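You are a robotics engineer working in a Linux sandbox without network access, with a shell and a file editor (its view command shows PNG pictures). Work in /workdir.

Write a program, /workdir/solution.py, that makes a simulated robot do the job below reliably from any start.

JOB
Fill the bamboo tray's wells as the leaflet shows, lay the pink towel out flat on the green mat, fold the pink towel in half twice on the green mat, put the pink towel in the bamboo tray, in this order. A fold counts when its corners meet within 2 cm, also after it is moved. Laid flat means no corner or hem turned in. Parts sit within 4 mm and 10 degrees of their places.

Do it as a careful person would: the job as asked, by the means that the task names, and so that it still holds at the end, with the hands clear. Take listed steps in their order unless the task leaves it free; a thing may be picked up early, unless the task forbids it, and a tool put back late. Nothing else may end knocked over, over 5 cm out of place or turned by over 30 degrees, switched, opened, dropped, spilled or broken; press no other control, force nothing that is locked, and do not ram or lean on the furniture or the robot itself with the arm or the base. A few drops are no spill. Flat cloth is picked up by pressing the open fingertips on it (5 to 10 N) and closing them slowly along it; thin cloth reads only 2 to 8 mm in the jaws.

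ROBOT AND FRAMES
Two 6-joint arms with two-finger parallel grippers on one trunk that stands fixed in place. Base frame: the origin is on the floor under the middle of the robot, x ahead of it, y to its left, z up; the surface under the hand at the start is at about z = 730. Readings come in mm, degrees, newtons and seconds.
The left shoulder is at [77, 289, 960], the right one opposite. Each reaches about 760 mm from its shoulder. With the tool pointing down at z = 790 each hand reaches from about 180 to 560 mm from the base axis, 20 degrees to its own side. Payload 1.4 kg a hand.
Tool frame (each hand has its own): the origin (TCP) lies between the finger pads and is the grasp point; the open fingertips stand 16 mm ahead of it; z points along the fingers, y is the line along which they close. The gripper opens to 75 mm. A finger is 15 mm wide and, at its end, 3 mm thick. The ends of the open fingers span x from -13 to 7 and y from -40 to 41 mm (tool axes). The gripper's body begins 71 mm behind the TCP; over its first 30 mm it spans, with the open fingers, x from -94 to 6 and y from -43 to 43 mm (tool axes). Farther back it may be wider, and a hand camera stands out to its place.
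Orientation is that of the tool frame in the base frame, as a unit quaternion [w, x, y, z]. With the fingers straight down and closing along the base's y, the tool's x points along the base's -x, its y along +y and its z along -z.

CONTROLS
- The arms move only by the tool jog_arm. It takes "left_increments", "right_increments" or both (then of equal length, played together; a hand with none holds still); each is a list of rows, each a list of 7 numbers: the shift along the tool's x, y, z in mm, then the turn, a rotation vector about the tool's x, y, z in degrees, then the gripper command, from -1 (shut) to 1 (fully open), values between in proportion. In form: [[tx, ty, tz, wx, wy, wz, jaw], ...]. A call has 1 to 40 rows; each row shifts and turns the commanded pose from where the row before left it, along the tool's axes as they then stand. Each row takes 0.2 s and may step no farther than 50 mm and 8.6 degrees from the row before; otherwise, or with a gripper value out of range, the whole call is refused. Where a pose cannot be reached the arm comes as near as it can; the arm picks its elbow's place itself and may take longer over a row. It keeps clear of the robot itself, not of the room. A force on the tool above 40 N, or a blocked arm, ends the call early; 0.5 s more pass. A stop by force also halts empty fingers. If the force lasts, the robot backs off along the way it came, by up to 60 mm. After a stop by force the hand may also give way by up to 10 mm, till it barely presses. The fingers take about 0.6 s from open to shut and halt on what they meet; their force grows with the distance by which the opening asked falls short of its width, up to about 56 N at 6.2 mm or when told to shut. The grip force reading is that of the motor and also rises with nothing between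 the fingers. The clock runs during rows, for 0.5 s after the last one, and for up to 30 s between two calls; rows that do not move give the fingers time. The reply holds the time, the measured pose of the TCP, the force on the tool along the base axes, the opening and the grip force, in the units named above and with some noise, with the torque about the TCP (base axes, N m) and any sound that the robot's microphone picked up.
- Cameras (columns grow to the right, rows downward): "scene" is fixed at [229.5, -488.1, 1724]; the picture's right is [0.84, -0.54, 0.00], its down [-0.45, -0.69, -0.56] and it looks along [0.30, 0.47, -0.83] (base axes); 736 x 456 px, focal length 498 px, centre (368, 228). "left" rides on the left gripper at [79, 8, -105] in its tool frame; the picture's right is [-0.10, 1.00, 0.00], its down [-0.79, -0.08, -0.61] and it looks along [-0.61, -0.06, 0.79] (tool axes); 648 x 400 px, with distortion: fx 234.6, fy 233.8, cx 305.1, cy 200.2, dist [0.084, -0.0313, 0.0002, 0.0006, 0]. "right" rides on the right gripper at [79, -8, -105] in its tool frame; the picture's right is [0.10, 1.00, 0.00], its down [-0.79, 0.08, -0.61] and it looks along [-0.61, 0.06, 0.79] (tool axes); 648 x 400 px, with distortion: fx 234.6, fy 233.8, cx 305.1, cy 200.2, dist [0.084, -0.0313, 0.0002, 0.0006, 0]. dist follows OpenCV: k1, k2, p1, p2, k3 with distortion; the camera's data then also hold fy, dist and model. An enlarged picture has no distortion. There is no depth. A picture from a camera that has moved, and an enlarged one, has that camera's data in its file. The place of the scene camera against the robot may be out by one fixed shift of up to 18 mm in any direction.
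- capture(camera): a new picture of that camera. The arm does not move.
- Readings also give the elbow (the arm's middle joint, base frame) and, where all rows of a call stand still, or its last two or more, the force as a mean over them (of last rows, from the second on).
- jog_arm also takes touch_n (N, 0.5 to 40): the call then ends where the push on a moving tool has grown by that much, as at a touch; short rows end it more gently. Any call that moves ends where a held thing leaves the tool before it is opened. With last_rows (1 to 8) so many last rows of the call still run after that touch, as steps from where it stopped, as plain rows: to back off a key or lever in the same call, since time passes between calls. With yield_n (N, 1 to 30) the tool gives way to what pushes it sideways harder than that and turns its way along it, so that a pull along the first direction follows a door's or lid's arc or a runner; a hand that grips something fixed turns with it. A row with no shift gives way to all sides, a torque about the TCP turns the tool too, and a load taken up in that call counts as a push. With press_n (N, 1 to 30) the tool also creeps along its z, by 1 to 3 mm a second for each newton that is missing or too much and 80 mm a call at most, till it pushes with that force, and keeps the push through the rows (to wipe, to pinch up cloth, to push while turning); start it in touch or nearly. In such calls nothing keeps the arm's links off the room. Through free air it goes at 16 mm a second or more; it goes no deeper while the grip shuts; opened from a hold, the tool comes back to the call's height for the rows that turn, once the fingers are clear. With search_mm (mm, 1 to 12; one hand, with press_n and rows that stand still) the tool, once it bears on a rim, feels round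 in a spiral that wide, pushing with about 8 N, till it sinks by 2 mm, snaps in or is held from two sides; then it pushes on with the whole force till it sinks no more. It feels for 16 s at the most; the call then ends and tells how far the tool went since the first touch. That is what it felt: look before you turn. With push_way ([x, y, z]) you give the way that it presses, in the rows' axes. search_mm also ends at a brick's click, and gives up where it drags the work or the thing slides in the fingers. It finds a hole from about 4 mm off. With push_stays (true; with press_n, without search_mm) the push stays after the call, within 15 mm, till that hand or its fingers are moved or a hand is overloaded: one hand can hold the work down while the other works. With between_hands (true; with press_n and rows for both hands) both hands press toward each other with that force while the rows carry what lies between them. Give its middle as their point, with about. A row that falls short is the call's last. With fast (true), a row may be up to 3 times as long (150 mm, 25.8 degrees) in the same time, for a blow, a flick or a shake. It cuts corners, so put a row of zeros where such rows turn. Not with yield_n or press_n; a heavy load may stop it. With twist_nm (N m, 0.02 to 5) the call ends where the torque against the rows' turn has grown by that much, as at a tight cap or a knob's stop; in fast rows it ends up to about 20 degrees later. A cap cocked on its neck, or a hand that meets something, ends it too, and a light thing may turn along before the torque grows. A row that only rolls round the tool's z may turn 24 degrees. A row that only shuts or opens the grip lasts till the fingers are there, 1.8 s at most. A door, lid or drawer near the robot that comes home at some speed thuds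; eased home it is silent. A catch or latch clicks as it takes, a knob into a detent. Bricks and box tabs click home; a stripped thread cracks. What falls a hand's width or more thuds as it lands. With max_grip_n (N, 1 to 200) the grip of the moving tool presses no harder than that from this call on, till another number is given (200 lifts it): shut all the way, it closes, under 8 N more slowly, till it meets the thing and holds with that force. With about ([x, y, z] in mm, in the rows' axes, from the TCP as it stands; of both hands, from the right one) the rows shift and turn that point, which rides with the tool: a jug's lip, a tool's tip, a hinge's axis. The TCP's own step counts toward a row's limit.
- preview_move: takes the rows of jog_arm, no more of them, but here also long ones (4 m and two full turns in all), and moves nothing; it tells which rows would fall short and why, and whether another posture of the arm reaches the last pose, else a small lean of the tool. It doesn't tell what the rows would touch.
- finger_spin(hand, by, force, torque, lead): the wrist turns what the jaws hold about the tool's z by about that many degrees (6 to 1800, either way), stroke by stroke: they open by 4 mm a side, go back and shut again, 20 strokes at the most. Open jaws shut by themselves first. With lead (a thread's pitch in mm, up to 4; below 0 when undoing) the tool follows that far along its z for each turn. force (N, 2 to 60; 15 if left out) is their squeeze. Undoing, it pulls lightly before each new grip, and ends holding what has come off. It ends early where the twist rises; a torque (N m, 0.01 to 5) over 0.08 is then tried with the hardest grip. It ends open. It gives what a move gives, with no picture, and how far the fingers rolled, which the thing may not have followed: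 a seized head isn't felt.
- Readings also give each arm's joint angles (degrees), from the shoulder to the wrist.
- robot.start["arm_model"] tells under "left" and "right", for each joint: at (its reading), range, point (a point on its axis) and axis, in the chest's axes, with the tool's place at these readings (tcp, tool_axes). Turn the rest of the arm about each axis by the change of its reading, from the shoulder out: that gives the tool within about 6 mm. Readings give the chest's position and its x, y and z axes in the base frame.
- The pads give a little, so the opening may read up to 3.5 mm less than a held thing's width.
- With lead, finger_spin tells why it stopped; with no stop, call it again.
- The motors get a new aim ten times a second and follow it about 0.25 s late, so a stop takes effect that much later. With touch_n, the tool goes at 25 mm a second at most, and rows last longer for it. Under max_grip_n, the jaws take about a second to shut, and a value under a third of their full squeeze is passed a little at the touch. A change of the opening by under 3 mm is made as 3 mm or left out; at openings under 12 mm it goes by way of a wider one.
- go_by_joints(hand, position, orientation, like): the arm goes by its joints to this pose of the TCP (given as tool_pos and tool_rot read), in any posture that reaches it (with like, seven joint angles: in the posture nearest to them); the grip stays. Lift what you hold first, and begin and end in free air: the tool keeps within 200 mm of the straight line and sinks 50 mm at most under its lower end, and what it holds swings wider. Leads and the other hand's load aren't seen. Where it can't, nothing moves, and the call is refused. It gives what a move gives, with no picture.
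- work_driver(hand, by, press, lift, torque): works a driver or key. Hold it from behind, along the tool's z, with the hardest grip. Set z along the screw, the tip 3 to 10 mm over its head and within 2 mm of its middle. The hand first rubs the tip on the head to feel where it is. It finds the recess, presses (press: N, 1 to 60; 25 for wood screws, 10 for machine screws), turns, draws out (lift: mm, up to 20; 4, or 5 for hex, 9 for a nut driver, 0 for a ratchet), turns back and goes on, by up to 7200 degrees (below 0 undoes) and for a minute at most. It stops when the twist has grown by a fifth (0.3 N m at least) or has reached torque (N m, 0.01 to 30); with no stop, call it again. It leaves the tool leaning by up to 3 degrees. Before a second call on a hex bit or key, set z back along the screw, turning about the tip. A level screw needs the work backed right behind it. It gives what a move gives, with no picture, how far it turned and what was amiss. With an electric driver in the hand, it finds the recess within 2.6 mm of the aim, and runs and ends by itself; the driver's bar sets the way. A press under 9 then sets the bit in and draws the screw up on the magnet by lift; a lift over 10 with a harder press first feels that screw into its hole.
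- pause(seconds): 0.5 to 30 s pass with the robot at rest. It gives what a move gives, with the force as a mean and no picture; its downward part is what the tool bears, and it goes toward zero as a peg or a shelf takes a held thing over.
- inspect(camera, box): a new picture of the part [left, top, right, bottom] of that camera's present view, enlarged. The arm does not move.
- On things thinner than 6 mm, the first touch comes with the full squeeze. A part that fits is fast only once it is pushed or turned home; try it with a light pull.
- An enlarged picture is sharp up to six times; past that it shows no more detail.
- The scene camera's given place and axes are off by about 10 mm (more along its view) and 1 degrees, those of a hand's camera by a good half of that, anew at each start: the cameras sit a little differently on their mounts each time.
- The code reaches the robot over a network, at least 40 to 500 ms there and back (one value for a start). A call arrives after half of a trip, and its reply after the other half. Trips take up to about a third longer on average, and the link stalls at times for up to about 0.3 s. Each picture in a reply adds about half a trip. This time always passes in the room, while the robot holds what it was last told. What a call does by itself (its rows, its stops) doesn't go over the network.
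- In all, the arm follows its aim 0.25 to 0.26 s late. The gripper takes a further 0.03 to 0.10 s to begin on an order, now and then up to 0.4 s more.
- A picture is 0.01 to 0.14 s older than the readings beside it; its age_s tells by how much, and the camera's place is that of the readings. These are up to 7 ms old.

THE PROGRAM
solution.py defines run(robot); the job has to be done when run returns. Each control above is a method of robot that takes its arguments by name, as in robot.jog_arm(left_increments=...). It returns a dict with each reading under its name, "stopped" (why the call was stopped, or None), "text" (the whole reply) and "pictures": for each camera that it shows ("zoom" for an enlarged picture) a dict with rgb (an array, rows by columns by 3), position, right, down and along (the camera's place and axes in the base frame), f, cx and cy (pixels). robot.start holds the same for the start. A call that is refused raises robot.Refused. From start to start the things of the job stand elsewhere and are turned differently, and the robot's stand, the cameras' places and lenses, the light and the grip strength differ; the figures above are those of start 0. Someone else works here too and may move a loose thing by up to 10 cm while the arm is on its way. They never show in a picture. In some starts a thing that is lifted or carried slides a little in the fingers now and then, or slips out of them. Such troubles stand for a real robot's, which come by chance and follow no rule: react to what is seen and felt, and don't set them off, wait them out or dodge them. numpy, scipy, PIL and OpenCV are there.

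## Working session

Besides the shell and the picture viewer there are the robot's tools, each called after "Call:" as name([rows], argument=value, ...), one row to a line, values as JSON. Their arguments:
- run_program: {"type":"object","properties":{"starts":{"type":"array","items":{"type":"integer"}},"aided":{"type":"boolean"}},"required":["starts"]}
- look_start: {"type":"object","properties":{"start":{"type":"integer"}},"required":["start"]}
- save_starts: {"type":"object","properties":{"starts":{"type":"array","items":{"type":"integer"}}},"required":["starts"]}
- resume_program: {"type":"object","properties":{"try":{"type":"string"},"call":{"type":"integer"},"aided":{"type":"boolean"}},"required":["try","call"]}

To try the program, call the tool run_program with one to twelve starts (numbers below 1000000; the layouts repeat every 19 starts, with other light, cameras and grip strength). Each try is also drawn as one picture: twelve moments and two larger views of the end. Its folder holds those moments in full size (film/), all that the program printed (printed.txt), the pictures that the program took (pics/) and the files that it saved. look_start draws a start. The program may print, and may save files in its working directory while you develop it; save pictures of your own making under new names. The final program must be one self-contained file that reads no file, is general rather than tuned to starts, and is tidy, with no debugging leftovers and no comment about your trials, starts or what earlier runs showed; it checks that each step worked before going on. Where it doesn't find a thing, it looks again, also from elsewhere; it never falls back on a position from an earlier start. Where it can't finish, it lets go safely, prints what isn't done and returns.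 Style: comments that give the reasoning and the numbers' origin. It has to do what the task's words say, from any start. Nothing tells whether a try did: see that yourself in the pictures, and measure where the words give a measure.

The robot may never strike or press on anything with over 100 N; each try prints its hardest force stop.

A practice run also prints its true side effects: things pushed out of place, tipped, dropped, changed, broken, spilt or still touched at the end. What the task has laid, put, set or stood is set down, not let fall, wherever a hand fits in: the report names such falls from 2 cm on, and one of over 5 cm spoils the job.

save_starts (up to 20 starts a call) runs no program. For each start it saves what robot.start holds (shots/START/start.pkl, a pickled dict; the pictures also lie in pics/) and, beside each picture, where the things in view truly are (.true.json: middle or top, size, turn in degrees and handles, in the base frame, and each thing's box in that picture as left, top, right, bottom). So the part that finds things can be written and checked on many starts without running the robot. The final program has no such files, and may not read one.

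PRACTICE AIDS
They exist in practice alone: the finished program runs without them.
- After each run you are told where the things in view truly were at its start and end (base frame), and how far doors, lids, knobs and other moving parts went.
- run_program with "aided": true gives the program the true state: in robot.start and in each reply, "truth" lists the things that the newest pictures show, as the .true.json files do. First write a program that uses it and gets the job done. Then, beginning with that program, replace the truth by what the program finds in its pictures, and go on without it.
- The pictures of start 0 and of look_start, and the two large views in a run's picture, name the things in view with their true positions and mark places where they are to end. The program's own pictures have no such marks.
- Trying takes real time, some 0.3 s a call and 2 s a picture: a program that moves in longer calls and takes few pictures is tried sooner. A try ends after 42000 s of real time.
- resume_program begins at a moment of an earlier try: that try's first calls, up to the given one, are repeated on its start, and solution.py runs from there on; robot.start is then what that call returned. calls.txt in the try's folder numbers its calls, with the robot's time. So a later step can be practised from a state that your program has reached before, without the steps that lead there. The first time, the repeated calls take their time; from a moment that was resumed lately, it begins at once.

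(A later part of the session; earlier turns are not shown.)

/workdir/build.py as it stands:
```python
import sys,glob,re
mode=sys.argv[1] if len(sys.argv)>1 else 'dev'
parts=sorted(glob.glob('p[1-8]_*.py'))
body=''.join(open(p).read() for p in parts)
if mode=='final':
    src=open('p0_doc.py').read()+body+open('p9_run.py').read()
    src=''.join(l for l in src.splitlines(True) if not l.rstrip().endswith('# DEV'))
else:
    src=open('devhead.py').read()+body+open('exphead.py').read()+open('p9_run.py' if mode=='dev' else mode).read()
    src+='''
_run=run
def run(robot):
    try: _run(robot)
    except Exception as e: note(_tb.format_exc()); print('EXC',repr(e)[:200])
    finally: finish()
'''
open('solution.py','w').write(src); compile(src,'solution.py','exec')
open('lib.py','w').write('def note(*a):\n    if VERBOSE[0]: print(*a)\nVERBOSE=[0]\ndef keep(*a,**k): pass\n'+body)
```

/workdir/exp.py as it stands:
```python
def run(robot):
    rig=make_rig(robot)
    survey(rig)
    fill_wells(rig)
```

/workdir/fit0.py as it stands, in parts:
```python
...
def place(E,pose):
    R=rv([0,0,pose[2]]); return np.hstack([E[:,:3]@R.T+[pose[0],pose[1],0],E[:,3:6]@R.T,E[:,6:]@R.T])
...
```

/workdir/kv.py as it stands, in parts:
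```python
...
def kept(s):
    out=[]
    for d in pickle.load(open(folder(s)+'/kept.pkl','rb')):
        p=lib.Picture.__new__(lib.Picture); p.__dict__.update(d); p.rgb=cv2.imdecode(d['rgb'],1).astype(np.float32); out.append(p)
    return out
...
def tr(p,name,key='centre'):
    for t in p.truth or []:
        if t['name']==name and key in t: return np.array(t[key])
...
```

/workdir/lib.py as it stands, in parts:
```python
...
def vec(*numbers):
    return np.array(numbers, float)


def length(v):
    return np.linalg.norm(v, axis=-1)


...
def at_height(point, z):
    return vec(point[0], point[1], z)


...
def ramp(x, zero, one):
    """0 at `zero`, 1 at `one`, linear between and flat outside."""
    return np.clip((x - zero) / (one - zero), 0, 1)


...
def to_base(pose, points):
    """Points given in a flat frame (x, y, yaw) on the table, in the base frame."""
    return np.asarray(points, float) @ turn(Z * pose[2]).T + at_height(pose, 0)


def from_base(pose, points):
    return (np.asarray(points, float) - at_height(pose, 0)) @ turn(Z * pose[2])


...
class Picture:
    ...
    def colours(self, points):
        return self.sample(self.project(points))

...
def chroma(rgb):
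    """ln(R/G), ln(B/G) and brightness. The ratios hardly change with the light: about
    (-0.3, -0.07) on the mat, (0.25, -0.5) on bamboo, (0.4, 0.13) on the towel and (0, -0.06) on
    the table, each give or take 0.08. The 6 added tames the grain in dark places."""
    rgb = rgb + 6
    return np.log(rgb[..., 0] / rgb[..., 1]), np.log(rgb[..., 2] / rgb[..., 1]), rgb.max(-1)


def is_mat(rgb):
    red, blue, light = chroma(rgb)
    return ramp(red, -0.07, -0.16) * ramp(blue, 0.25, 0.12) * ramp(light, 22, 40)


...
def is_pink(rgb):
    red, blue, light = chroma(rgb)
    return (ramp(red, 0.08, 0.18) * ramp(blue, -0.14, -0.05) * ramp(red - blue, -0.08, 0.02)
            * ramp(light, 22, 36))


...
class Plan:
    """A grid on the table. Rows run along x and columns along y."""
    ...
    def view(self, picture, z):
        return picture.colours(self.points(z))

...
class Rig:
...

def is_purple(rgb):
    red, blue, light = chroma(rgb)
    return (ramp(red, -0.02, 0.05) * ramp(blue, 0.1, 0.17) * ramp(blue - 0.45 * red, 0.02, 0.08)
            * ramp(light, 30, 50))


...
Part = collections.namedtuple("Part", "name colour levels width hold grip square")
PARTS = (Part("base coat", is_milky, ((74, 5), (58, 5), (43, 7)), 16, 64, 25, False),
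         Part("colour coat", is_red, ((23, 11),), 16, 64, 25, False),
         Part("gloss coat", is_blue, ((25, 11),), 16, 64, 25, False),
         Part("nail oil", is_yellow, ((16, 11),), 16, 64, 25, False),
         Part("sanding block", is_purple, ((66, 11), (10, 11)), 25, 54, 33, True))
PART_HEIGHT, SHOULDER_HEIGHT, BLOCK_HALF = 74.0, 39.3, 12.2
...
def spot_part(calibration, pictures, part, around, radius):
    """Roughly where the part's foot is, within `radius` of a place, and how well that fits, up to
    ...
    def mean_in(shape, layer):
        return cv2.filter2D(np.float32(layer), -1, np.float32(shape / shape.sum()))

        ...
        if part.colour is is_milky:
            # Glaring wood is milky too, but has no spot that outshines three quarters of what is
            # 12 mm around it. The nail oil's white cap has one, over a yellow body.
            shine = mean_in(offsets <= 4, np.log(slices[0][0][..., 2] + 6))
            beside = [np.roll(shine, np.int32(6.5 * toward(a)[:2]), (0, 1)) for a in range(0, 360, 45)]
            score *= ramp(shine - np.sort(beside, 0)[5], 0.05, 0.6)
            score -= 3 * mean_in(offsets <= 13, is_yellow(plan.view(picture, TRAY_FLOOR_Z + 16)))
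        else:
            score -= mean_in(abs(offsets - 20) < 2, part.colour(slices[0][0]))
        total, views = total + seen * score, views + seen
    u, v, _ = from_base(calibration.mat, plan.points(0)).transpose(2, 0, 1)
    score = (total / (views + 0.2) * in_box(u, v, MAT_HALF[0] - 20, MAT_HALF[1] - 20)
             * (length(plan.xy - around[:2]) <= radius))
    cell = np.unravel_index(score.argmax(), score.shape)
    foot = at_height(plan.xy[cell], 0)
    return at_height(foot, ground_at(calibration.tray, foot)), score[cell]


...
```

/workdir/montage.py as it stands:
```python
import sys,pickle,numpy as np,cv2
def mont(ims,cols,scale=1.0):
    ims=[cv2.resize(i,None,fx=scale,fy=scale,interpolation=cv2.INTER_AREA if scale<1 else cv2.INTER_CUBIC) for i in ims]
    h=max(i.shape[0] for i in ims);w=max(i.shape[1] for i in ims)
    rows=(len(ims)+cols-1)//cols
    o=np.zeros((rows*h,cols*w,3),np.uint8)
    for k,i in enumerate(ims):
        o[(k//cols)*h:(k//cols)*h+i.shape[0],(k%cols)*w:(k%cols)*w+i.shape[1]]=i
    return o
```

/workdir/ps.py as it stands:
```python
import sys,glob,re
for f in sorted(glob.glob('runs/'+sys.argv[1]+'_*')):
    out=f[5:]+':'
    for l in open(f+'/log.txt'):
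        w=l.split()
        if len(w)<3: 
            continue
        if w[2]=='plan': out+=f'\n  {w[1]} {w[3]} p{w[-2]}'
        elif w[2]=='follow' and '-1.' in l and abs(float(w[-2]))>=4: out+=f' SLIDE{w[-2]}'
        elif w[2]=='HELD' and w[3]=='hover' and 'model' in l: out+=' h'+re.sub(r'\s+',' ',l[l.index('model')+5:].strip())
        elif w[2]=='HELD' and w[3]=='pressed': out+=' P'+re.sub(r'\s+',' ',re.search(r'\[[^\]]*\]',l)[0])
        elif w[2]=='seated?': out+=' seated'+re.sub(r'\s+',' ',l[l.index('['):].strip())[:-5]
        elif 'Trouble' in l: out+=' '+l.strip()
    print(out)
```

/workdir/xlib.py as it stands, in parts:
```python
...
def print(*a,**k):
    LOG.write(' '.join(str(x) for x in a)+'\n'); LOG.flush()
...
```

Call:
run_program(starts=[24,25,20,26,29], aided=true)

```text
start 24: the program ran to its end; ended at 289 s after 178 calls; force stops 0; side effects: none; picture: runs/043_start24/film.png
truly, at the start (base frame, mm): base coat bottle middle [461.0, -335.0, 772.0], turned -175.0 degrees; colour coat bottle middle [506.0, -266.0, 772.0], turned -175.0 degrees; gloss coat bottle middle [550.0, -197.0, 772.0], turned -175.0 degrees; nail oil bottle middle [561.0, -332.0, 772.0], turned -175.0 degrees; sanding block middle [452.0, -200.0, 772.0], turned -175.0 degrees; pink towel middle [548.0, 156.0, 753.0], its own corners [[587.0, 258.0, 733.0], [492.0, 160.0, 733.0], [445.0, 90.0, 733.0], [692.0, 205.0, 734.0]], 28% lying open; green mat top [560.0, -35.0, 730.0], turned 90.0 degrees; bamboo tray top [506.0, -270.0, 735.0], turned -175.0 degrees; swatch stick middle [524.0, -568.0, 748.0], turned 89.0 degrees; bamboo tray middle [508.0, -296.0, 743.0], turned -175.0 degrees; swatch stick middle [558.0, -568.0, 748.0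], turned 90.0 degrees
truly, at the end (base frame, mm): base coat bottle middle [598.0, -426.0, 775.0], turned -176.0 degrees; colour coat bottle middle [557.0, -429.0, 775.0], turned -175.0 degrees; gloss coat bottle middle [517.0, -432.0, 775.0], turned -176.0 degrees; nail oil bottle middle [477.0, -434.0, 775.0], turned -176.0 degrees; sanding block middle [439.0, -439.0, 775.0], turned -175.0 degrees; pink towel middle [548.0, 156.0, 753.0], its own corners [[587.0, 258.0, 733.0], [492.0, 160.0, 733.0], [445.0, 90.0, 733.0], [692.0, 205.0, 734.0]], 28% lying open; green mat top [560.0, -35.0, 730.0], turned 90.0 degrees; bamboo tray top [506.0, -270.0, 735.0], turned -175.0 degrees; bamboo tray middle [508.0, -296.0, 743.0], turned -175.0 degrees; swatch stick middle [524.0, -568.0, 748.0], turned 89.0 degrees; swatch stick middle [558.0, -568.0, 748.0], turned 90.0 degrees; swatch stick middle [591.0, -568.0, 748.0], turned 91.0 degrees; stick rest middle [610.0, -570.0, 737.0], turned -90.0 degrees; swatch stick middle [629.0, -568.0, 748.0], turned 89.0 degrees; swatch stick middle [663.0, -568.0, 748.0], turned 90.0 degrees; swatch stick middle [696.0, -568.0, 748.0], turned 91.0 degrees

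start 25: the program ran to its end; ended at 267 s after 162 calls; force stops 0; side effects: none; picture: runs/043_start25/film.png
truly, at the start (base frame, mm): base coat bottle middle [535.0, -405.0, 772.0], turned -90.0 degrees; colour coat bottle middle [470.0, -355.0, 772.0], turned -90.0 degrees; gloss coat bottle middle [405.0, -305.0, 772.0], turned -90.0 degrees; nail oil bottle middle [540.0, -305.0, 772.0], turned -90.0 degrees; sanding block middle [400.0, -403.0, 772.0], turned -90.0 degrees; pink towel middle [584.0, 148.0, 753.0], its own corners [[656.0, 228.0, 733.0], [540.0, 166.0, 733.0], [472.0, 119.0, 733.0], [735.0, 155.0, 733.0]], 28% lying open; green mat top [610.0, -35.0, 730.0], turned 90.0 degrees; bamboo tray top [473.0, -355.0, 735.0], turned -90.0 degrees; swatch stick middle [574.0, -568.0, 748.0], turned 89.0 degrees; swatch stick middle [608.0, -568.0, 748.0], turned 90.0 degrees; bamboo tray middle [500.0, -355.0, 743.0], turned -90.0 degrees; swatch stick middle [641.0, -568.0, 748.0], turned 91.0 degrees; stick rest middle [660.0, -570.0, 737.0], turned -90.0 degrees
truly, at the end (base frame, mm): base coat bottle middle [637.0, -278.0, 775.0], turned -90.0 degrees; colour coat bottle middle [637.0, -317.0, 775.0], turned -90.0 degrees; gloss coat bottle middle [635.0, -357.0, 775.0], turned -90.0 degrees; nail oil bottle middle [635.0, -397.0, 775.0], turned -90.0 degrees; sanding block middle [637.0, -436.0, 775.0], turned -90.0 degrees; pink towel middle [584.0, 148.0, 753.0], its own corners [[656.0, 228.0, 733.0], [540.0, 166.0, 733.0], [472.0, 119.0, 733.0], [735.0, 155.0, 733.0]], 28% lying open; green mat top [610.0, -35.0, 730.0], turned 90.0 degrees; bamboo tray top [474.0, -355.0, 735.0], turned -90.0 degrees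; swatch stick middle [641.0, -568.0, 748.0], turned 91.0 degrees; swatch stick middle [608.0, -568.0, 748.0], turned 90.0 degrees; swatch stick middle [679.0, -568.0, 748.0], turned 89.0 degrees; swatch stick middle [574.0, -568.0, 748.0], turned 89.0 degrees; bamboo tray middle [500.0, -355.0, 743.0], turned -90.0 degrees; swatch stick middle [713.0, -568.0, 748.0], turned 90.0 degrees; stick rest middle [660.0, -570.0, 737.0], turned -90.0 degrees; swatch stick middle [746.0, -568.0, 748.0], turned 91.0 degrees

start 20: the program ran to its end; ended at 259 s after 166 calls; force stops 0; side effects: none; picture: runs/043_start20/film.png
truly, at the start (base frame, mm): base coat bottle middle [385.0, -205.0, 772.0], turned -90.0 degrees; colour coat bottle middle [320.0, -155.0, 772.0], turned -90.0 degrees; gloss coat bottle middle [255.0, -105.0, 772.0], turned -90.0 degrees; nail oil bottle middle [390.0, -105.0, 772.0], turned -90.0 degrees; sanding block middle [250.0, -203.0, 772.0], turned -90.0 degrees; pink towel middle [406.0, 389.0, 754.0], its own corners [[463.0, 478.0, 733.0], [352.0, 400.0, 733.0], [303.0, 321.0, 733.0], [552.0, 417.0, 733.0]], 27% lying open; green mat top [460.0, 165.0, 730.0], turned 90.0 degrees; bamboo tray top [324.0, -155.0, 735.0], turned -90.0 degrees; swatch stick middle [424.0, -368.0, 748.0], turned 89.0 degrees; swatch stick middle [458.0, -368.0, 748.0], turned 90.0 degrees; swatch stick middle [492.0, -368.0, 748.0], turned 91.0 degrees; stick rest middle [510.0, -370.0, 737.0], turned -90.0 degrees; swatch stick middle [529.0, -368.0, 748.0], turned 89.0 degrees; fan stand middle [475.0, -585.0, 762.0], turned -90.0 degrees; bamboo tray middle [350.0, -155.0, 743.0], turned -90.0 degrees; swatch stick middle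 [563.0, -368.0, 748.0], turned 90.0 degrees
truly, at the end (base frame, mm): base coat bottle middle [487.0, -77.0, 775.0], turned -90.0 degrees; colour coat bottle middle [487.0, -117.0, 775.0], turned -90.0 degrees; gloss coat bottle middle [486.0, -158.0, 775.0], turned -90.0 degrees; nail oil bottle middle [485.0, -197.0, 775.0], turned -90.0 degrees; sanding block middle [486.0, -235.0, 775.0], turned -90.0 degrees; pink towel middle [406.0, 389.0, 754.0], its own corners [[463.0, 478.0, 733.0], [352.0, 400.0, 733.0], [303.0, 321.0, 733.0], [552.0, 417.0, 733.0]], 27% lying open; bamboo tray top [324.0, -155.0, 735.0], turned -90.0 degrees; swatch stick middle [492.0, -368.0, 748.0], turned 91.0 degrees; swatch stick middle [458.0, -368.0, 748.0], turned 90.0 degrees; swatch stick middle [529.0, -368.0, 748.0], turned 89.0 degrees; swatch stick middle [424.0, -368.0, 748.0], turned 89.0 degrees; bamboo tray middle [350.0, -155.0, 743.0], turned -90.0 degrees; swatch stick middle [563.0, -368.0, 748.0], turned 90.0 degrees; stick rest middle [510.0, -370.0, 737.0], turned -90.0 degrees; swatch stick middle [597.0, -368.0, 748.0], turned 91.0 degrees; binding post middle [585.0, -495.0, 764.0], turned -90.0 degrees

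start 26: the program ran to its end; ended at 201 s after 129 calls; force stops 0; side effects: none; picture: runs/043_start26/film.png
truly, at the start (base frame, mm): base coat bottle middle [501.0, -246.0, 772.0], turned -76.0 degrees; colour coat bottle middle [426.0, -213.0, 772.0], turned -76.0 degrees; gloss coat bottle middle [351.0, -181.0, 772.0], turned -76.0 degrees; nail oil bottle middle [481.0, -148.0, 772.0], turned -76.0 degrees; sanding block middle [370.0, -277.0, 772.0], turned -76.0 degrees; pink towel middle [501.0, 299.0, 754.0], its own corners [[580.0, 365.0, 733.0], [453.0, 321.0, 733.0], [381.0, 274.0, 733.0], [647.0, 277.0, 737.0]], 26% lying open; green mat top [560.0, 65.0, 730.0], turned 90.0 degrees; bamboo tray top [429.0, -213.0, 735.0], turned -76.0 degrees; swatch stick middle [524.0, -468.0, 748.0], turned 89.0 degrees; swatch stick middle [558.0, -468.0, 748.0], turned 90.0 degrees; swatch stick middle [591.0, -468.0, 748.0], turned 91.0 degrees; bamboo tray middle [455.0, -206.0, 743.0], turned -76.0 degrees; stick rest middle [610.0, -470.0, 737.0], turned -90.0 degrees; swatch stick middle [629.0, -468.0, 748.0], turned 89.0 degrees
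truly, at the end (base frame, mm): base coat bottle middle [569.0, -97.0, 775.0], turned -75.0 degrees; colour coat bottle middle [578.0, -136.0, 775.0], turned -76.0 degrees; gloss coat bottle middle [588.0, -174.0, 775.0], turned -76.0 degrees; nail oil bottle middle [481.0, -148.0, 772.0], turned -76.0 degrees; sanding block middle [370.0, -277.0, 772.0], turned -76.0 degrees; pink towel middle [501.0, 299.0, 754.0], its own corners [[580.0, 365.0, 733.0], [453.0, 321.0, 733.0], [381.0, 274.0, 733.0], [647.0, 277.0, 737.0]], 26% lying open; green mat top [560.0, 65.0, 730.0], turned 90.0 degrees; bamboo tray top [429.0, -213.0, 735.0], turned -76.0 degrees; bamboo tray middle [455.0, -206.0, 743.0], turned -76.0 degrees; swatch stick middle [524.0, -468.0, 748.0], turned 89.0 degrees; swatch stick middle [558.0, -468.0, 748.0], turned 90.0 degrees; swatch stick middle [591.0, -468.0, 748.0], turned 91.0 degrees; swatch stick middle [629.0, -468.0, 748.0], turned 89.0 degrees; stick rest middle [610.0, -470.0, 737.0], turned -90.0 degrees; leaflet middle [802.0, -81.0, 863.0], turned -83.0 degrees; swatch stick middle [663.0, -468.0, 748.0], turned 90.0 degrees
EXC Trouble('not all of the parts can be seen standing')

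start 29: the program ran to its end; ended at 263 s after 163 calls; force stops 0; side effects: none; picture: runs/043_start29/film.png
truly, at the start (base frame, mm): base coat bottle middle [385.0, -305.0, 772.0], turned -90.0 degrees; colour coat bottle middle [320.0, -255.0, 772.0], turned -90.0 degrees; gloss coat bottle middle [255.0, -205.0, 772.0], turned -90.0 degrees; nail oil bottle middle [390.0, -205.0, 772.0], turned -90.0 degrees; sanding block middle [250.0, -303.0, 772.0], turned -90.0 degrees; pink towel middle [464.0, 267.0, 753.0], its own corners [[515.0, 359.0, 733.0], [412.0, 275.0, 733.0], [356.0, 193.0, 733.0], [628.0, 304.0, 733.0]], 31% lying open; green mat top [460.0, 65.0, 730.0], turned 90.0 degrees; bamboo tray top [324.0, -255.0, 735.0], turned -90.0 degrees; bamboo tray middle [350.0, -255.0, 743.0], turned -90.0 degrees; swatch stick middle [424.0, -468.0, 748.0], turned 89.0 degrees; leaflet middle [679.0, 59.0, 863.0], turned -105.0 degrees; swatch stick middle [458.0, -468.0, 748.0], turned 90.0 degrees; swatch stick middle [492.0, -468.0, 748.0], turned 91.0 degrees; swatch stick middle [529.0, -468.0, 748.0], turned 89.0 degrees
truly, at the end (base frame, mm): base coat bottle middle [487.0, -177.0, 775.0], turned -90.0 degrees; colour coat bottle middle [485.0, -218.0, 775.0], turned -90.0 degrees; gloss coat bottle middle [485.0, -257.0, 775.0], turned -90.0 degrees; nail oil bottle middle [485.0, -297.0, 775.0], turned -90.0 degrees; sanding block middle [485.0, -334.0, 775.0], turned -90.0 degrees; pink towel middle [464.0, 267.0, 753.0], its own corners [[515.0, 359.0, 733.0], [412.0, 275.0, 733.0], [356.0, 193.0, 733.0], [628.0, 304.0, 733.0]], 31% lying open; green mat top [460.0, 65.0, 730.0], turned 90.0 degrees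; bamboo tray top [324.0, -255.0, 735.0], turned -90.0 degrees; swatch stick middle [492.0, -468.0, 748.0], turned 91.0 degrees; swatch stick middle [458.0, -468.0, 748.0], turned 90.0 degrees; bamboo tray middle [350.0, -255.0, 743.0], turned -90.0 degrees; swatch stick middle [529.0, -468.0, 748.0], turned 89.0 degrees; swatch stick middle [424.0, -468.0, 748.0], turned 89.0 degrees; swatch stick middle [563.0, -468.0, 748.0], turned 90.0 degrees; stick rest middle [510.0, -470.0, 737.0], turned -90.0 degrees; swatch stick middle [597.0, -468.0, 748.0], turned 91.0 degrees
```

```bash
cd /workdir && python ps.py 043
```

```text
043_start20:
  35s base p5.0 h[-0.9 0.1 -0.1] tilt 1 P[-0.6 0.3 3.8] P[-0.4 0.6 -1.6] seated[1. 0.4 0. ] 0.750
  80s colour p5.0 h[-0.6 0. 0.2] tilt 1 P[-0.5 0.9 2.6] P[-0.2 1.2 -0.4] seated[1.3 0.7 0. ] 1.18
  127s gloss p5.0 h[ 1. 0.1 -1.3] tilt 0 P[-0.2 -0.6 0.5] seated[-0.8 -0.2 0. ] 1.00
  165s nail p5.0 h[ 0.9 -0.6 -0.1] tilt 1 P[-0.9 0. 0.6] seated[-0.3 0.8 0. ] 0.9
  205s sanding p5.0 h[ 1.9 0.3 -2.2] tilt 1 P[ 1. -0.6 17.2] P[-5.7 -3.6 -0.3] seated[-0.5 0.6 0. ] 0.65
043_start24:
  37s base p20.0 h[ 0.1 -1. -0.9] tilt 0 P[-1.2 -0.5 -0.3] seated[0.5 0.1 0. ] 0.708
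  81s colour p15.0 h[-0. -0.6 -1.2] tilt 1 P[ 1. -0.9 2.1] P[-0.1 -0. -1.6] seated[0.5 0.2 0. ] 0.848
  130s gloss p10.0 h[ 1. 0.1 -1.9] tilt 1 P[-0.4 -1.2 1.6] seated[0.5 0.6 0. ] 1.07
  174s nail p5.0 h[ 1. 0.5 -0.8] tilt 0 P[ 2.5 -1.5 16.4] h[ 0.4 -0.2 -0.9] tilt 0 P[ 0.1 -1.2 2.9] P[ 0. -1. -1.5] seated[0.9 1.1 0. ] 1.10
  240s sanding p5.0 h[ 2.3 0.2 -3.5] tilt 1 P[ 1. -0.3 15.3] P[-1.9 0.3 -1.9] seated[-0.2 -0.2 0. ] 0.71
043_start25:
  39s base p25.0 h[-0. 0.2 0.4] tilt 0 P[ 0.8 0.1 -2.6] seated[ 2.1 -0.1 0. ] 0.614
  87s colour p25.0 h[-0.2 0.2 1. ] tilt 0 P[ 1.2 0.2 -2.6] seated[1.3 0.3 0. ] 0.69
  133s gloss p30.0 h[0.1 0.1 1.1] tilt 0 P[-0.2 -1.5 -0.1] seated[-0.5 0.9 0. ] 0.90
  179s nail p30.0 h[ 0.2 -0.6 0.8] tilt 0 P[-0.8 -1.8 -2. ] seated[-1.8 1. 0. ] 0.65
  225s sanding p30.0 h[ 0.1 -0. 0.6] tilt 0 P[ 0.4 0.2 -1.6] seated[1.3 0.1 0. ] 0.49
043_start26:
  37s base p20.0 h[ 0.3 0.4 -0.9] tilt 0 P[-1.2 0.7 3.5] P[-0.7 1.1 -1.2] seated[0.9 0.4 0. ] 0.92
  94s colour p20.0 h[ 0.6 0.7 -0.7] tilt 1 P[ 0.1 0.4 -1.6] seated[ 0.7 -0.2 0. ] 1.05
  146s gloss p20.0 h[-0.6 -0.1 0.4] tilt 0 P[ 0.3 0.5 -0.1] seated[1. 0.3 0. ] 1.32 raise Trouble("not all of the parts can be seen standing") <run_path>.Trouble: not all of the parts can be seen standing
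043_start29:
  38s base p5.0 h[-1.2 0.9 0.3] tilt 1 P[-0.6 -0.6 1.4] seated[0.7 0.3 0. ] 0.72
  86s colour p5.0 h[-0.1 0.4 -0.1] tilt 0 P[-1.5 -1.2 2.4] P[-1.2 -1. -0.4] seated[-0.3 0. 0. ] 1.10
  131s gloss p-0.0 h[-0.2 0.5 0.6] tilt 1 P[-0.4 -1.2 0.9] seated[-0.9 0.7 0. ] 0.887
  172s nail p5.0 h[-0.5 0.5 0.5] tilt 0 P[-0.8 -0.7 0.6] seated[-0.6 1. 0. ] 0.906
  216s sanding p5.0 h[ 1.3 -1.2 -1. ] tilt 0 P[-0.2 -1.5 2.1] P[-0.1 -1.7 -0.3] seated[-0.8 1.9 0. ] 0.548
```

```bash
cd /workdir; ./lg 043_start26 'SPOTERR' 200 | tail -14; python kv.py 043_start26 | tr ' ' '\n' | tail -6 | tr '\n' ' '; python kv.py 043_start26 -4,-3,-2,-1 2 648
```

```text
#55 78s SPOTERR [([-1, -1], 1.0), ([1, 0], 0.36), ([0, 1], 0.5), ([5, 3], 0.52), ([20, -3], 0.12)]
#57 83s SPOTERR [([-1, -1], 1.0), ([1, 0], 0.47), ([1, 1], 0.62), ([-1, 1], 0.66), ([-19, 73], 0.0)]
#59 89s SPOTERR [([-1, -1], 1.0), ([1, 0], 0.52), ([1, -1], 0.71), ([-1, -1], 0.68), ([1, -1], 0.16)]
#61 94s SPOTERR [([-1, -1], 1.0), ([-1, 0], 0.44), ([1, -1], 0.67), ([-3, -1], 0.66), ([1, 1], 0.3)]
#63 97s SPOTERR [([-1, 0], 0.39)]
#88 130s SPOTERR [([-1, -1], 1.0), ([0, -1], 1.0), ([0, 1], 0.48), ([5, 3], 0.53), ([19, 5], 0.08)]
#90 136s SPOTERR [([-1, -1], 1.0), ([0, -1], 1.0), ([1, 1], 0.62), ([1, 3], 0.66), ([-33, 93], 0.0)]
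#92 141s SPOTERR [([-1, -1], 1.0), ([0, -1], 1.0), ([1, -1], 0.7), ([-1, -1], 0.67), ([1, -1], 0.15)]
#94 146s SPOTERR [([-1, -1], 1.0), ([0, -1], 1.0), ([0, 1], 0.67), ([-1, -1], 0.65), ([2, -1], 0.22)]
#96 149s SPOTERR [([1, 1], 0.51)]
#123 184s SPOTERR [([-1, -1], 1.0), ([0, -1], 1.0), ([0, -2], 1.0), ([-1, -3], 0.53), ([20, 3], 0.07)]
#125 190s SPOTERR [([-1, -1], 1.0), ([0, -1], 1.0), ([0, -2], 1.0), ([-3, 1], 0.67), ([9, 123], 0.0)]
#127 195s SPOTERR [([-1, -1], 1.0), ([0, -1], 1.0), ([0, -2], 1.0), ([-1, -1], 0.67), ([1, 1], 0.16)]
#129 200s SPOTERR [([-1, -1], 1.0), ([0, -1], 1.0), ([0, -2], 1.0), ([-3, -1], 0.64), ([1, -3], 0.13)]
47:look#120 48:close#121 49:look#123 50:look#125 51:look#127 52:look#129 
```

View /workdir/v/a.png

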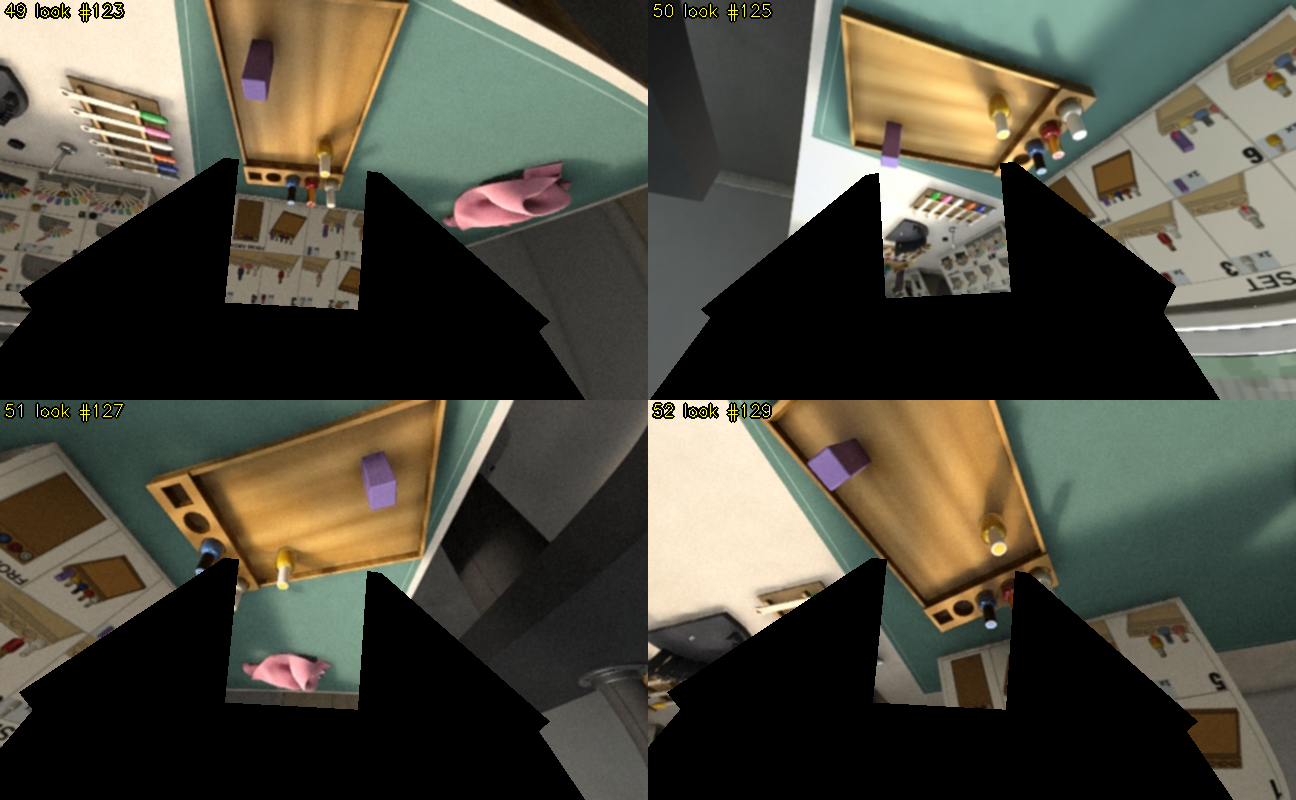

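```bash
cd /workdir && cat > t30.py <<'E'
from kv import *
from lib import *
import os
np.set_printoptions(precision=2,suppress=True,linewidth=200)
for f in sorted(glob.glob('runs/04[0-3]*')+glob.glob('runs/03[89]*')):
    K=kept(os.path.basename(f)); out={}
    for p in K:
        if p.tag not in('survey','look') or not hasattr(p,'state') or tr(p,'sanding block') is None: continue
        st=p.state
        if p.place[2]<960: continue
        pl=Plan(st[36:38]-(280,420),st[36:38]+(100,420),10); v=pl.view(p,730); m=is_mat(v)>0.3
        if m.sum()<100: continue
        a,b,l=chroma(v[m]); o=out.setdefault(p.hand,{'mat':[],'side':[],'top':[],'pink':[]}); o['mat'].append((np.median(a),np.median(b),np.median(l)))
        m=is_pink(v)>0.3
        if m.sum()>50: a,b,l=chroma(v[m]); o['pink'].append((np.median(a),np.median(b),np.median(l)))
        T=tr(p,'bamboo tray'); tp=vec(T[0],T[1],float([t for t in p.truth if t['name']=='bamboo tray' and 'centre' in t][0]['yaw']))
        c=to_base(st[39:42],from_base(tp,tr(p,'sanding block')))
        if c[2]>774 or length((c-p.place)[:2])>300: continue
        for k,z in(('side',-27),('top',35)):
            col=p.colours((c+z*Z)[None,None]+np.array([[(0,0,0),(3,0,0),(-3,0,0),(0,3,0),(0,-3,0)]]))[0]
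            if col.min()>0: o[k].append(np.median(np.array(chroma(col)),1))
    for h,o in out.items():
        if o['side'] and o['top']:
            m=np.median(o['mat'],0); print(f[5:].ljust(12),h[0],'mat',m,'side-mat',(np.median(o['side'],0)-m*(1,1,0)),'top-mat',np.median(o['top'],0)-m*(1,1,0),'pink-mat',(np.median(o['pink'],0)-m*(1,1,0)) if o['pink'] else '')
E
python t30.py
```

```text
038_start15  r mat [ -0.26  -0.06 160.39] side-mat [  0.59   0.36 113.28] top-mat [  0.42   0.31 260.73] pink-mat [  0.6    0.17 254.79]
038_start28  r mat [-0.41 -0.01 89.15] side-mat [  0.57   0.38 112.53] top-mat [  0.44   0.36 244.58] pink-mat [  0.8    0.17 104.84]
038_start6   r mat [ -0.29  -0.05 116.79] side-mat [ 0.58  0.39 90.58] top-mat [  0.43   0.42 237.22] pink-mat [  0.7    0.18 157.58]
039_start12  r mat [ -0.34   0.   109.68] side-mat [  0.61   0.4  107.13] top-mat [  0.45   0.38 255.19] pink-mat [  0.73   0.17 148.31]
039_start28  r mat [-0.41 -0.01 84.81] side-mat [ 0.63  0.38 78.1 ] top-mat [  0.45   0.42 247.88] pink-mat [  0.8    0.17 106.49]
039_start8   r mat [ -0.35  -0.02 147.79] side-mat [  0.48   0.42 106.62] top-mat [  0.44   0.39 232.84] pink-mat [  0.68   0.18 188.91]
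040_start28  r mat [-0.41 -0.01 87.09] side-mat [ 0.62  0.4  82.21] top-mat [  0.45   0.43 249.52] pink-mat [  0.8    0.17 106.6 ]
040_start4   l mat [ -0.25  -0.07 129.22] side-mat [ 0.61  0.3  78.32] top-mat [  0.41   0.41 232.92] pink-mat [  0.66   0.18 157.01]
040_start4   r mat [-0.31 -0.07 96.19] side-mat [ 0.64  0.4  76.38] top-mat [  0.49   0.44 201.81] pink-mat [  0.73   0.2  149.27]
040_start8   r mat [ -0.35  -0.02 148.  ] side-mat [ 0.6   0.37 92.45] top-mat [  0.44   0.36 253.3 ] pink-mat [  0.68   0.18 186.87]
041_start4   l mat [ -0.27  -0.07 120.88] side-mat [ 0.63  0.32 75.46] top-mat [  0.42   0.42 226.44] pink-mat [  0.68   0.17 157.02]
041_start4   r mat [ -0.31  -0.07 102.28] side-mat [ 0.62  0.41 77.11] top-mat [  0.48   0.44 202.82] pink-mat [  0.73   0.19 149.49]
041_start5   r mat [ -0.27  -0.06 121.57] side-mat [ 0.57  0.43 77.86] top-mat [  0.45   0.42 213.03] pink-mat [  0.68   0.19 171.14]
041_start6   r mat [ -0.29  -0.05 113.22] side-mat [ 0.58  0.39 97.09] top-mat [  0.43   0.42 236.05] pink-mat [  0.7    0.18 156.66]
041_start8   r mat [ -0.35  -0.02 149.42] side-mat [ 0.57  0.38 74.  ] top-mat [  0.45   0.41 245.58] pink-mat [  0.68   0.19 188.61]
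042_start4   r mat [ -0.3   -0.07 105.52] side-mat [ 0.61  0.4  72.58] top-mat [  0.47   0.44 205.75] pink-mat [  0.72   0.19 151.34]
042_start5   r mat [ -0.27  -0.06 121.65] side-mat [ 0.56  0.42 76.1 ] top-mat [  0.45   0.42 213.74] pink-mat [  0.68   0.19 171.48]
042_start6   r mat [ -0.29  -0.05 112.53] side-mat [ 0.59  0.39 97.33] top-mat [  0.44   0.42 235.56] pink-mat [  0.7    0.18 156.88]
043_start20  l mat [ -0.28  -0.03 125.08] side-mat [ 0.62  0.36 85.75] top-mat [  0.42   0.37 248.53] pink-mat [  0.68   0.19 154.85]
043_start20  r mat [ -0.28  -0.04 128.07] side-mat [  0.52   0.4  143.43] top-mat [  0.43   0.39 218.12] pink-mat [  0.68   0.19 159.92]
043_start24  r mat [ -0.23  -0.1  159.73] side-mat [  0.52   0.42 113.94] top-mat [  0.42   0.41 242.49] pink-mat [  0.64   0.19 228.98]
043_start25  r mat [ -0.29  -0.02 167.25] side-mat [  0.59   0.37 111.44] top-mat [  0.42   0.24 260.47] pink-mat [  0.64   0.18 227.7 ]
043_start26  l mat [ -0.28  -0.06 122.2 ] side-mat [ 0.69  0.23 81.8 ] top-mat [  0.41   0.4  247.33] pink-mat [  0.67   0.17 149.4 ]
043_start26  r mat [ -0.23  -0.12 143.37] side-mat [ 0.64  0.36 70.08] top-mat [  0.41   0.48 185.24] pink-mat [  0.65   0.17 196.07]
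043_start29  r mat [ -0.3   -0.03 139.  ] side-mat [  0.56   0.41 116.09] top-mat [  0.43   0.4  245.54] pink-mat [  0.67   0.18 176.79]
```

```bash
cd /workdir && python - <<'E'
s=open('p4_parts.py').read()
s=s.replace('''def is_purple(rgb):
    red, blue, light = chroma(rgb)
    return (ramp(red, -0.02, 0.05) * ramp(blue, 0.1, 0.17) * ramp(blue - 0.45 * red, 0.02, 0.08)
            * ramp(light, 30, 50))
''','''def is_mauve(rgb):
    """Purple to pink, as the bamboo's glow makes the block's sides."""
    red, blue, light = chroma(rgb)
    return ramp(red, -0.02, 0.05) * ramp(blue, 0.0, 0.08) * ramp(light, 25, 40)


def is_purple(rgb):
    red, blue, _ = chroma(rgb)
    return is_mauve(rgb) * ramp(blue, 0.1, 0.17) * ramp(blue - 0.45 * red, 0.0, 0.07)
''')
s=s.replace('''Part("sanding block", is_purple, ((66, 11), (10, 11))''','''Part("sanding block", is_mauve, ((68, 10), (10, 11))''')
s=s.replace('''        else:
            score -= mean_in(abs(offsets - 20) < 2, part.colour(slices[0][0]))
''','''        else:
            if part.square:  # unlike the towel it is clearly purple on top
                score *= ramp(mean_in(slices[0][1], is_purple(slices[0][0])), 0, 0.4)
            score -= mean_in(abs(offsets - 20) < 2, part.colour(slices[0][0]))
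''')
open('p4_parts.py','w').write(s)
E
python build.py exp.py; cat > t31.py <<'E'
from kv import *
from lib import *
import os,types
for f in sorted(glob.glob('runs/04[03]*')+glob.glob('runs/03[89]*')):
    K=kept(os.path.basename(f)); out=[]
    for p in K:
        if p.tag!='look' or tr(p,'sanding block') is None or p.place[2]<1020 or p.fitted[1:].sum()<25: continue
        st=p.state; cal=types.SimpleNamespace(mat=st[36:39],tray=st[39:42])
        T=tr(p,'bamboo tray'); tp=vec(T[0],T[1],float([t for t in p.truth if t['name']=='bamboo tray' and 'centre' in t][0]['yaw']))
        c=to_base(st[39:42],from_base(tp,tr(p,'sanding block')))
        if c[2]>774: continue
        foot,s=spot_part(cal,[p],PARTS[4],at_height(cal.tray,0),260); out.append(f'{length((foot-c)[:2]):.0f}/{s:.2f}')
    print(f[5:],*out)
E
python t31.py; ls runs/026_start15; cat p5_towel.py exp_flat1.py
```

```text
038_start15 3/0.63 3/0.74 3/0.62 5/0.61 5/0.61 3/0.74 4/0.61 3/0.62
038_start28 7/0.48 3/0.55 5/0.49 9/0.46 2/0.55 11/0.48 2/0.54 9/0.47 2/0.55 9/0.46 2/0.53
038_start6 4/0.62 4/0.66 4/0.62 4/0.61 4/0.62 4/0.62
039_start12 4/0.58 6/0.58 5/0.59 5/0.60 5/0.59 5/0.60
039_start28 9/0.49 3/0.55 9/0.48 7/0.50 3/0.48 2/0.55 10/0.48 20/0.11 11/0.48 20/0.12 10/0.48 19/0.18
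039_start8 9/0.67 5/0.61 9/0.67 9/0.67 9/0.67 5/0.61 12/0.67 12/0.67 18/0.32 15/0.56 26/0.29 15/0.53 26/0.30 15/0.53
040_start28 9/0.49 2/0.55 9/0.51 9/0.51 9/0.47 9/0.47
040_start4 3/0.59 3/0.61 3/0.59 3/0.59 3/0.60 3/0.59 2/0.59 1/0.61 2/0.60 3/0.62 2/0.59 2/0.63 3/0.60 3/0.63
040_start8 9/0.67 6/0.61 9/0.66 9/0.66 12/0.66 12/0.67
043_start20 2/0.62 4/0.62 12/0.62 12/0.61 0/0.62 2/0.62
043_start24 2/0.61 1/0.65 2/0.61 2/0.61 2/0.61 2/0.61
043_start25 4/0.62 4/0.66 4/0.62 4/0.62 4/0.61 4/0.62
043_start26 2/0.67 10/0.67 3/0.64 4/0.65 9/0.66 1/0.64 3/0.77 4/0.65 7/0.66 1/0.64 2/0.65 2/0.66 12/0.65 1/0.64 1/0.68
043_start29 1/0.65 6/0.63 2/0.66 4/0.63 1/0.66 1/0.69 2/0.67
calls.txt
film
film.png
kept.pkl
log.txt
pics
printed.txt
solution.py
states.pkl


# ---------------------------------------------------------------------------------------------
# Seeing the towel
# ---------------------------------------------------------------------------------------------

TOWEL_LONG, TOWEL_SHORT = 418.0, 276.0  # measured on the towel lying flat
CLOTH_Z = 735.0  # the top of one layer


class Cloth:
    """The towel's footprint: what some picture shows pink and none shows bare, so that several
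    views carve away what a heap's height adds to each."""

    def __init__(self, pictures, mat, z=CLOTH_Z):
        plan = Plan(mat[:2] - (350, 490), mat[:2] + (350, 490), 2)
        points = plan.points(z)
        u, v, _ = from_base(mat, points).transpose(2, 0, 1)
        on_mat = in_box(u, v, MAT_HALF[0] - 15, MAT_HALF[1] - 15) > 0
        pink, bare, glare, seen = np.zeros((4, *u.shape), bool)
        for picture in pictures:
            view = picture.colours(points)
            blown = (view[..., 0] > 240) & (view[..., 2] >= view[..., 1]) & on_mat
            pale = ndimage.binary_erosion((is_pale(view) > 0.7) & (is_pink(view) < 0.1) & ~blown,
                                          iterations=2)  # blurred edges are pale too, but thin
            pink |= is_pink(view) > 0.3
            bare |= (is_mat(view) > 0.6) | pale
            glare |= blown
            seen |= view.max(-1) > 8
        mask = ndimage.binary_opening((pink | glare) & ~bare, np.ones((3, 3)))
        labels, count = ndimage.label(mask)
        self.area, self.whole, self.tips = 0.0, False, []
        if not count:
            return
        mask = labels == 1 + np.argmax(ndimage.sum(pink, labels, range(1, count + 1)))
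        mask = ndimage.binary_fill_holes(ndimage.binary_closing(mask, np.ones((3, 3))))
        around = ndimage.binary_dilation(mask, iterations=3) & ~mask
        contour = max(cv2.findContours(np.uint8(mask), cv2.RETR_EXTERNAL, cv2.CHAIN_APPROX_NONE)[0],
                      key=len)[:, 0]
        self.area = mask.sum() * plan.cell**2
        self.whole = (around & ~seen).sum() < 12
        self.plan, self.mask, self.points = plan, mask, points[mask]
        self.outline = evenly(points[contour[:, 1], contour[:, 0]], 2.0)
        self.tips = self._find_tips()

    def covers(self, points):
        cells = np.round((np.asarray(points)[..., :2] - self.plan.low) / self.plan.cell).astype(int)
        return self.mask[tuple(np.moveaxis(np.clip(cells, 0, np.array(self.mask.shape) - 1), -1, 0))]

    def _find_tips(self):
        """Where the outline comes to a point, judged over 30 mm to either side."""
        line = self.outline
        before, after = (unit(np.roll(line, k, 0) - line) for k in (15, -15))
        inward = unit(before + after)
        angle = np.degrees(np.arccos(np.clip((before * after).sum(1), -1, 1)))
        angle[~self.covers(line + 8 * inward)] = 180
        sharpest = (angle == ndimage.minimum_filter1d(angle, 21, mode="wrap")) & (angle < 140)
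        tips = []
        for k in np.flatnonzero(sharpest):
            # A corner that lies out has two straight hems, 80 mm long at least, at a right angle.
            hems = [line.take(k + way * np.arange(5, 41), 0, mode="wrap") for way in (-1, 1)]
            sides = [unit(hem[-1] - hem[0]) for hem in hems]
            bow = max(abs(np.cross(hem - hem[0], side)[:, 2]).max() for hem, side in zip(hems, sides))
            square = ramp(abs(sides[0] @ sides[1]), 0.4, 0.15) * ramp(bow, 8, 3)
            tips.append(Tip(line[k], inward[k], angle[k], sides, square))
        return tips


Tip = collections.namedtuple("Tip", "point inward angle sides square")


def long_hem(cloth):
    """The two tips most likely to be the ends of a long hem, the left one first: about as far
    apart as that hem is long, and best of all square corners whose sides point at each other."""
    def likelihood(pair):
        way = pair[0].point - pair[1].point
        score = -max(TOWEL_LONG - 5 - length(way), 2.5 * (length(way) - TOWEL_LONG - 10), 0)
        for tip in pair:
            aligned = max(abs(side @ unit(way)) for side in tip.sides)
            score += 60 * tip.square * ramp(aligned, 0.85, 0.97) - max(tip.angle - 100, 0)
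        return score

    return sorted(max(itertools.combinations(cloth.tips, 2), key=likelihood),
                  key=lambda tip: -tip.point[1])


def evenly(line, step):
    """A closed line, smoothed a little and with its points `step` apart."""
    line = ndimage.gaussian_filter1d(line, 1.0, axis=0, mode="wrap")
    line = np.vstack([line, line[:1]])
    along = np.r_[0, np.cumsum(length(np.diff(line, axis=0)))]
    return np.stack([np.interp(np.arange(0, along[-1], step), along, k) for k in line.T], 1)


def see_towel(rig, expected, views=2):
    """Looks at the towel where it is expected, from at least so many sides and until all of its
    outline has been seen. If it is not there, the whole mat is searched."""
    mat, pictures = rig.calibration.mat, []
    quarters = [to_base(mat, [(u - 60, v + dv, MAT_Z) for u in (-200, 0, 150) for dv in (-150, 150)])
                for v in (250, -250, 0)]
    for _ in range(6):
        pictures.append(look_over(rig, expected, pictures))
        cloth = Cloth(pictures, rig.calibration.mat)
        if cloth.area > 0.08 * TOWEL_LONG * TOWEL_SHORT:
            expected = cloth.outline[::15]
            if cloth.whole and len(pictures) >= views:
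                keep("cloth", pictures[-1], outline=cloth.outline, tips=[tuple(t) for t in cloth.tips], area=cloth.area)  # DEV
                return cloth
        elif quarters:
            expected = quarters.pop(0)
    raise Trouble("the towel cannot be seen whole")


# ---------------------------------------------------------------------------------------------
# Handling cloth. Places here are those of the point between the fingertips.
# ---------------------------------------------------------------------------------------------

TIP = vec(-3, 0, TIP_AHEAD)  # the middle of the fingers' ends, in tool axes
LEANS = sorted(np.arange(-40, 76, 2.5), key=abs)


def tip_pose(point, axes):
    return point - axes @ TIP, axes


def tip_of(rig, hand):
    place, axes = rig.pose(hand)
    return place + axes @ TIP


def within_reach(rig, hand, point, axes):
    """The pose with the fingertips at the point, leaned away from the shoulder or toward it no
    more than the arm needs; None if no lean will do."""
    for angle in LEANS:
        pose = tip_pose(point, leaning(axes, point - ARM_BASE[hand], angle))
        if rig.room(hand, *pose) > 1:
            return pose
    return None


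def carry(rig, paths, speed=150.0, **options):
    """Leads fingertips through (point, axes) waypoints. Cloth does not mind how the hand leans,
    so the axes give way wherever the arm could not follow otherwise."""
    keys = {hand: [(tip_of(rig, hand), rig.pose(hand)[1]), *path] for hand, path in paths.items()}
    legs = np.max([[length(b[0] - a[0]) for a, b in zip(path, path[1:])]
                   for path in keys.values()], 0)
    poses = {hand: [] for hand in paths}
    for hand, path in keys.items():
        for (a, a_axes), (b, b_axes), leg in zip(path, path[1:], legs):
            for part in np.linspace(0, 1, 2 + int(leg / 50))[1:]:
                pose = within_reach(rig, hand, a + part * (b - a),
                                    a_axes @ turn(part * turn_vector(a_axes.T @ b_axes)))
                if pose is None:
                    raise Trouble(f"the towel's way is out of the {hand} arm's reach")
                poses[hand].append(pose)
    return rig.move(poses, speed, **options)


def plan_pinch(rig, hand, point, heading, leeway, pitch=0.0):
    """The tool axes nearest to this heading and pitch with which the hand can pinch at the point,
    and how far off they are. Both fingertips must bear alike, so the hand is never rolled."""
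    options = [(abs(swing) * 0.6 + abs(tilt - pitch), swing, tilt)
               for swing in range(-int(leeway // 10) * 10, int(leeway) + 1, 10)
               for tilt in range(-30, 46, 5)]
    for cost, swing, tilt in sorted(options):
        axes = attitude(heading + swing, tilt)
        if all(rig.room(hand, *tip_pose(at_height(point, MAT_Z + up), axes)) > 1 for up in (5, 70)):
            return axes, cost
    return None, math.inf


def pinch(rig, hand, point, axes, opening=50.0, press=6.0):
    """Presses the open fingertips on the cloth at the point and closes them along it. True if
    there is cloth in the jaws."""
    rig.travel({hand: tip_pose(at_height(point, MAT_Z + 80), axes)}, {hand: opening}, rest=0)
    # A pitched finger's end reaches 10 mm to either side of its middle, so one edge is lower.
    edge = 10 * abs(axes[2, 0])
    above = tip_pose(at_height(point, MAT_Z + 16 + edge), axes)
    rig.move({hand: [above]}, 120)
    rig.settle({hand: above}, within=2.0, tries=1)
    down = [round(float(k), 3) for k in -axes[2]]
    for _ in range(4):
        before = tip_of(rig, hand)[2]
        rig.grip({hand: [opening] * 5}, press_n=press, push_way=down)
        note("pressed", tip_of(rig, hand) - at_height(point, MAT_Z + edge))  # DEV
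        if before - tip_of(rig, hand)[2] < 2 or tip_of(rig, hand)[2] < MAT_Z + edge + 1:
            break
    keep("touch", rig.snap(hand, (175, 90, 435, 250)))  # DEV
    rig.grip({hand: opening * vec(0.6, 0.3, 0)}, press_n=press, push_way=down)
    keep("shut", rig.snap(hand, (175, 90, 435, 250)))  # DEV
    note("pinched", tip_of(rig, hand) - at_height(point, MAT_Z + edge), rig.width[hand])  # DEV
    return rig.width[hand] > 1.0
def work_place(rig):
    c=rig.calibration
    tl=to_base(c.tray,[(a*100,b*165,0) for a in(-1,1) for b in(-1,1)])[:,1].max()
    return vec(max(c.mat[0]-275,255)+125,max(20,tl+240),0)
def tip_plan(rig,hand,tip,inset=20):
    p=tip.point+inset*tip.inward; h=bearing(tip.inward)
    a=plan_pinch(rig,hand,p,h,45,25); b=plan_pinch(rig,hand,p,h+180,45,0)
    return (p,)+(a if a[1]<=b[1] else b)
def let_go(rig,hands):
    rig.grip({h:50 for h in hands}); 
    rig.move({h:[(rig.pose(h)[0]-30*rig.pose(h)[1][:,2]+10*Z,rig.pose(h)[1]),within_reach(rig,h,at_height(tip_of(rig,h),850),rig.pose(h)[1])] for h in hands},150)
def run(robot):
    rig=make_rig(robot)
    pics=survey(rig); W=work_place(rig); note('W',W)
    expected=Cloth(pics,rig.calibration.mat).outline[::15]
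    for attempt in range(4):
        cloth=see_towel(rig,expected); tw('seen'); note('AREA',cloth.area,[(t.point[:2].round(),int(t.angle)) for t in cloth.tips if t.angle<115])
        if cloth.area>0.96e5: break
        L,R=long_hem(cloth); pl,pr=tip_plan(rig,'left',L),tip_plan(rig,'right',R); dirn=bearing(L.point-R.point)
        note('PAIR',L.point,R.point,dirn,pl[2],pr[2])
        if pl[2]+pr[2]>100 or abs(dirn-90)>65 or length(L.point-R.point)<320:
            hand='right' if pr[2]<40 else 'left'; p,axes,cost=tip_plan(rig,hand,R)
            rig.travel({other(hand):rest_pose(other(hand))})
            if not pinch(rig,hand,p,axes,60): let_go(rig,[hand]); continue
            a=attitude(bearing(W-ARM_BASE[hand]),15) if hand=='left' else attitude(70,15)
            carry(rig,{hand:[(at_height(p,790),axes),(to_base(W,(-90,-40,790)),a),(to_base(W,(-70,-160,790)),a),(to_base(W,(-70,-170,742)),a)]},150)
            tw('towed'); note('width',rig.width[hand]); let_go(rig,[hand]); expected=to_base(W,[(a,b,735) for a in(-80,0,170) for b in(-200,0,200)]); continue
        rig.travel({'right':rest_pose('right')})
        ok=pinch(rig,'left',pl[0],pl[1],60)
        ok2=ok and pinch(rig,'right',pr[0],pr[1],60)
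        if not ok2: let_go(rig,HANDS if ok else ['left']); continue
        d=length(pl[0]-pr[0]); a=attitude(0,20)
        carry(rig,{'left':[(at_height(pl[0],790),pl[1]),(to_base(W,(60,d/2,1000)),a)],'right':[(at_height(pr[0],790),pr[1]),(to_base(W,(60,-d/2,1000)),a)]},150,rest=1)
        shot(rig,'up',to_base(W,(60,0,880)),420)
        carry(rig,{'left':[(to_base(W,(60,215,1000)),a)],'right':[(to_base(W,(60,-215,1000)),a)]},25,touch_n=5)
        d=length(tip_of(rig,'left')-tip_of(rig,'right')); note('SPAN',d,rig.width); shot(rig,'taut',to_base(W,(60,0,880)),420)
        d-=8
        carry(rig,{h:[(to_base(W,(u,SIDE[h]*d/2,z)),attitude(0,pt)) for u,z,pt in((170,1010,20),(130,960,20),(-70,780,15),(-110,743,10))] for h in HANDS},130)
        shot(rig,'laid'); let_go(rig,HANDS)
        expected=to_base(W,[(a,b,735) for a in(-125,0,125) for b in(-200,0,200)])
```

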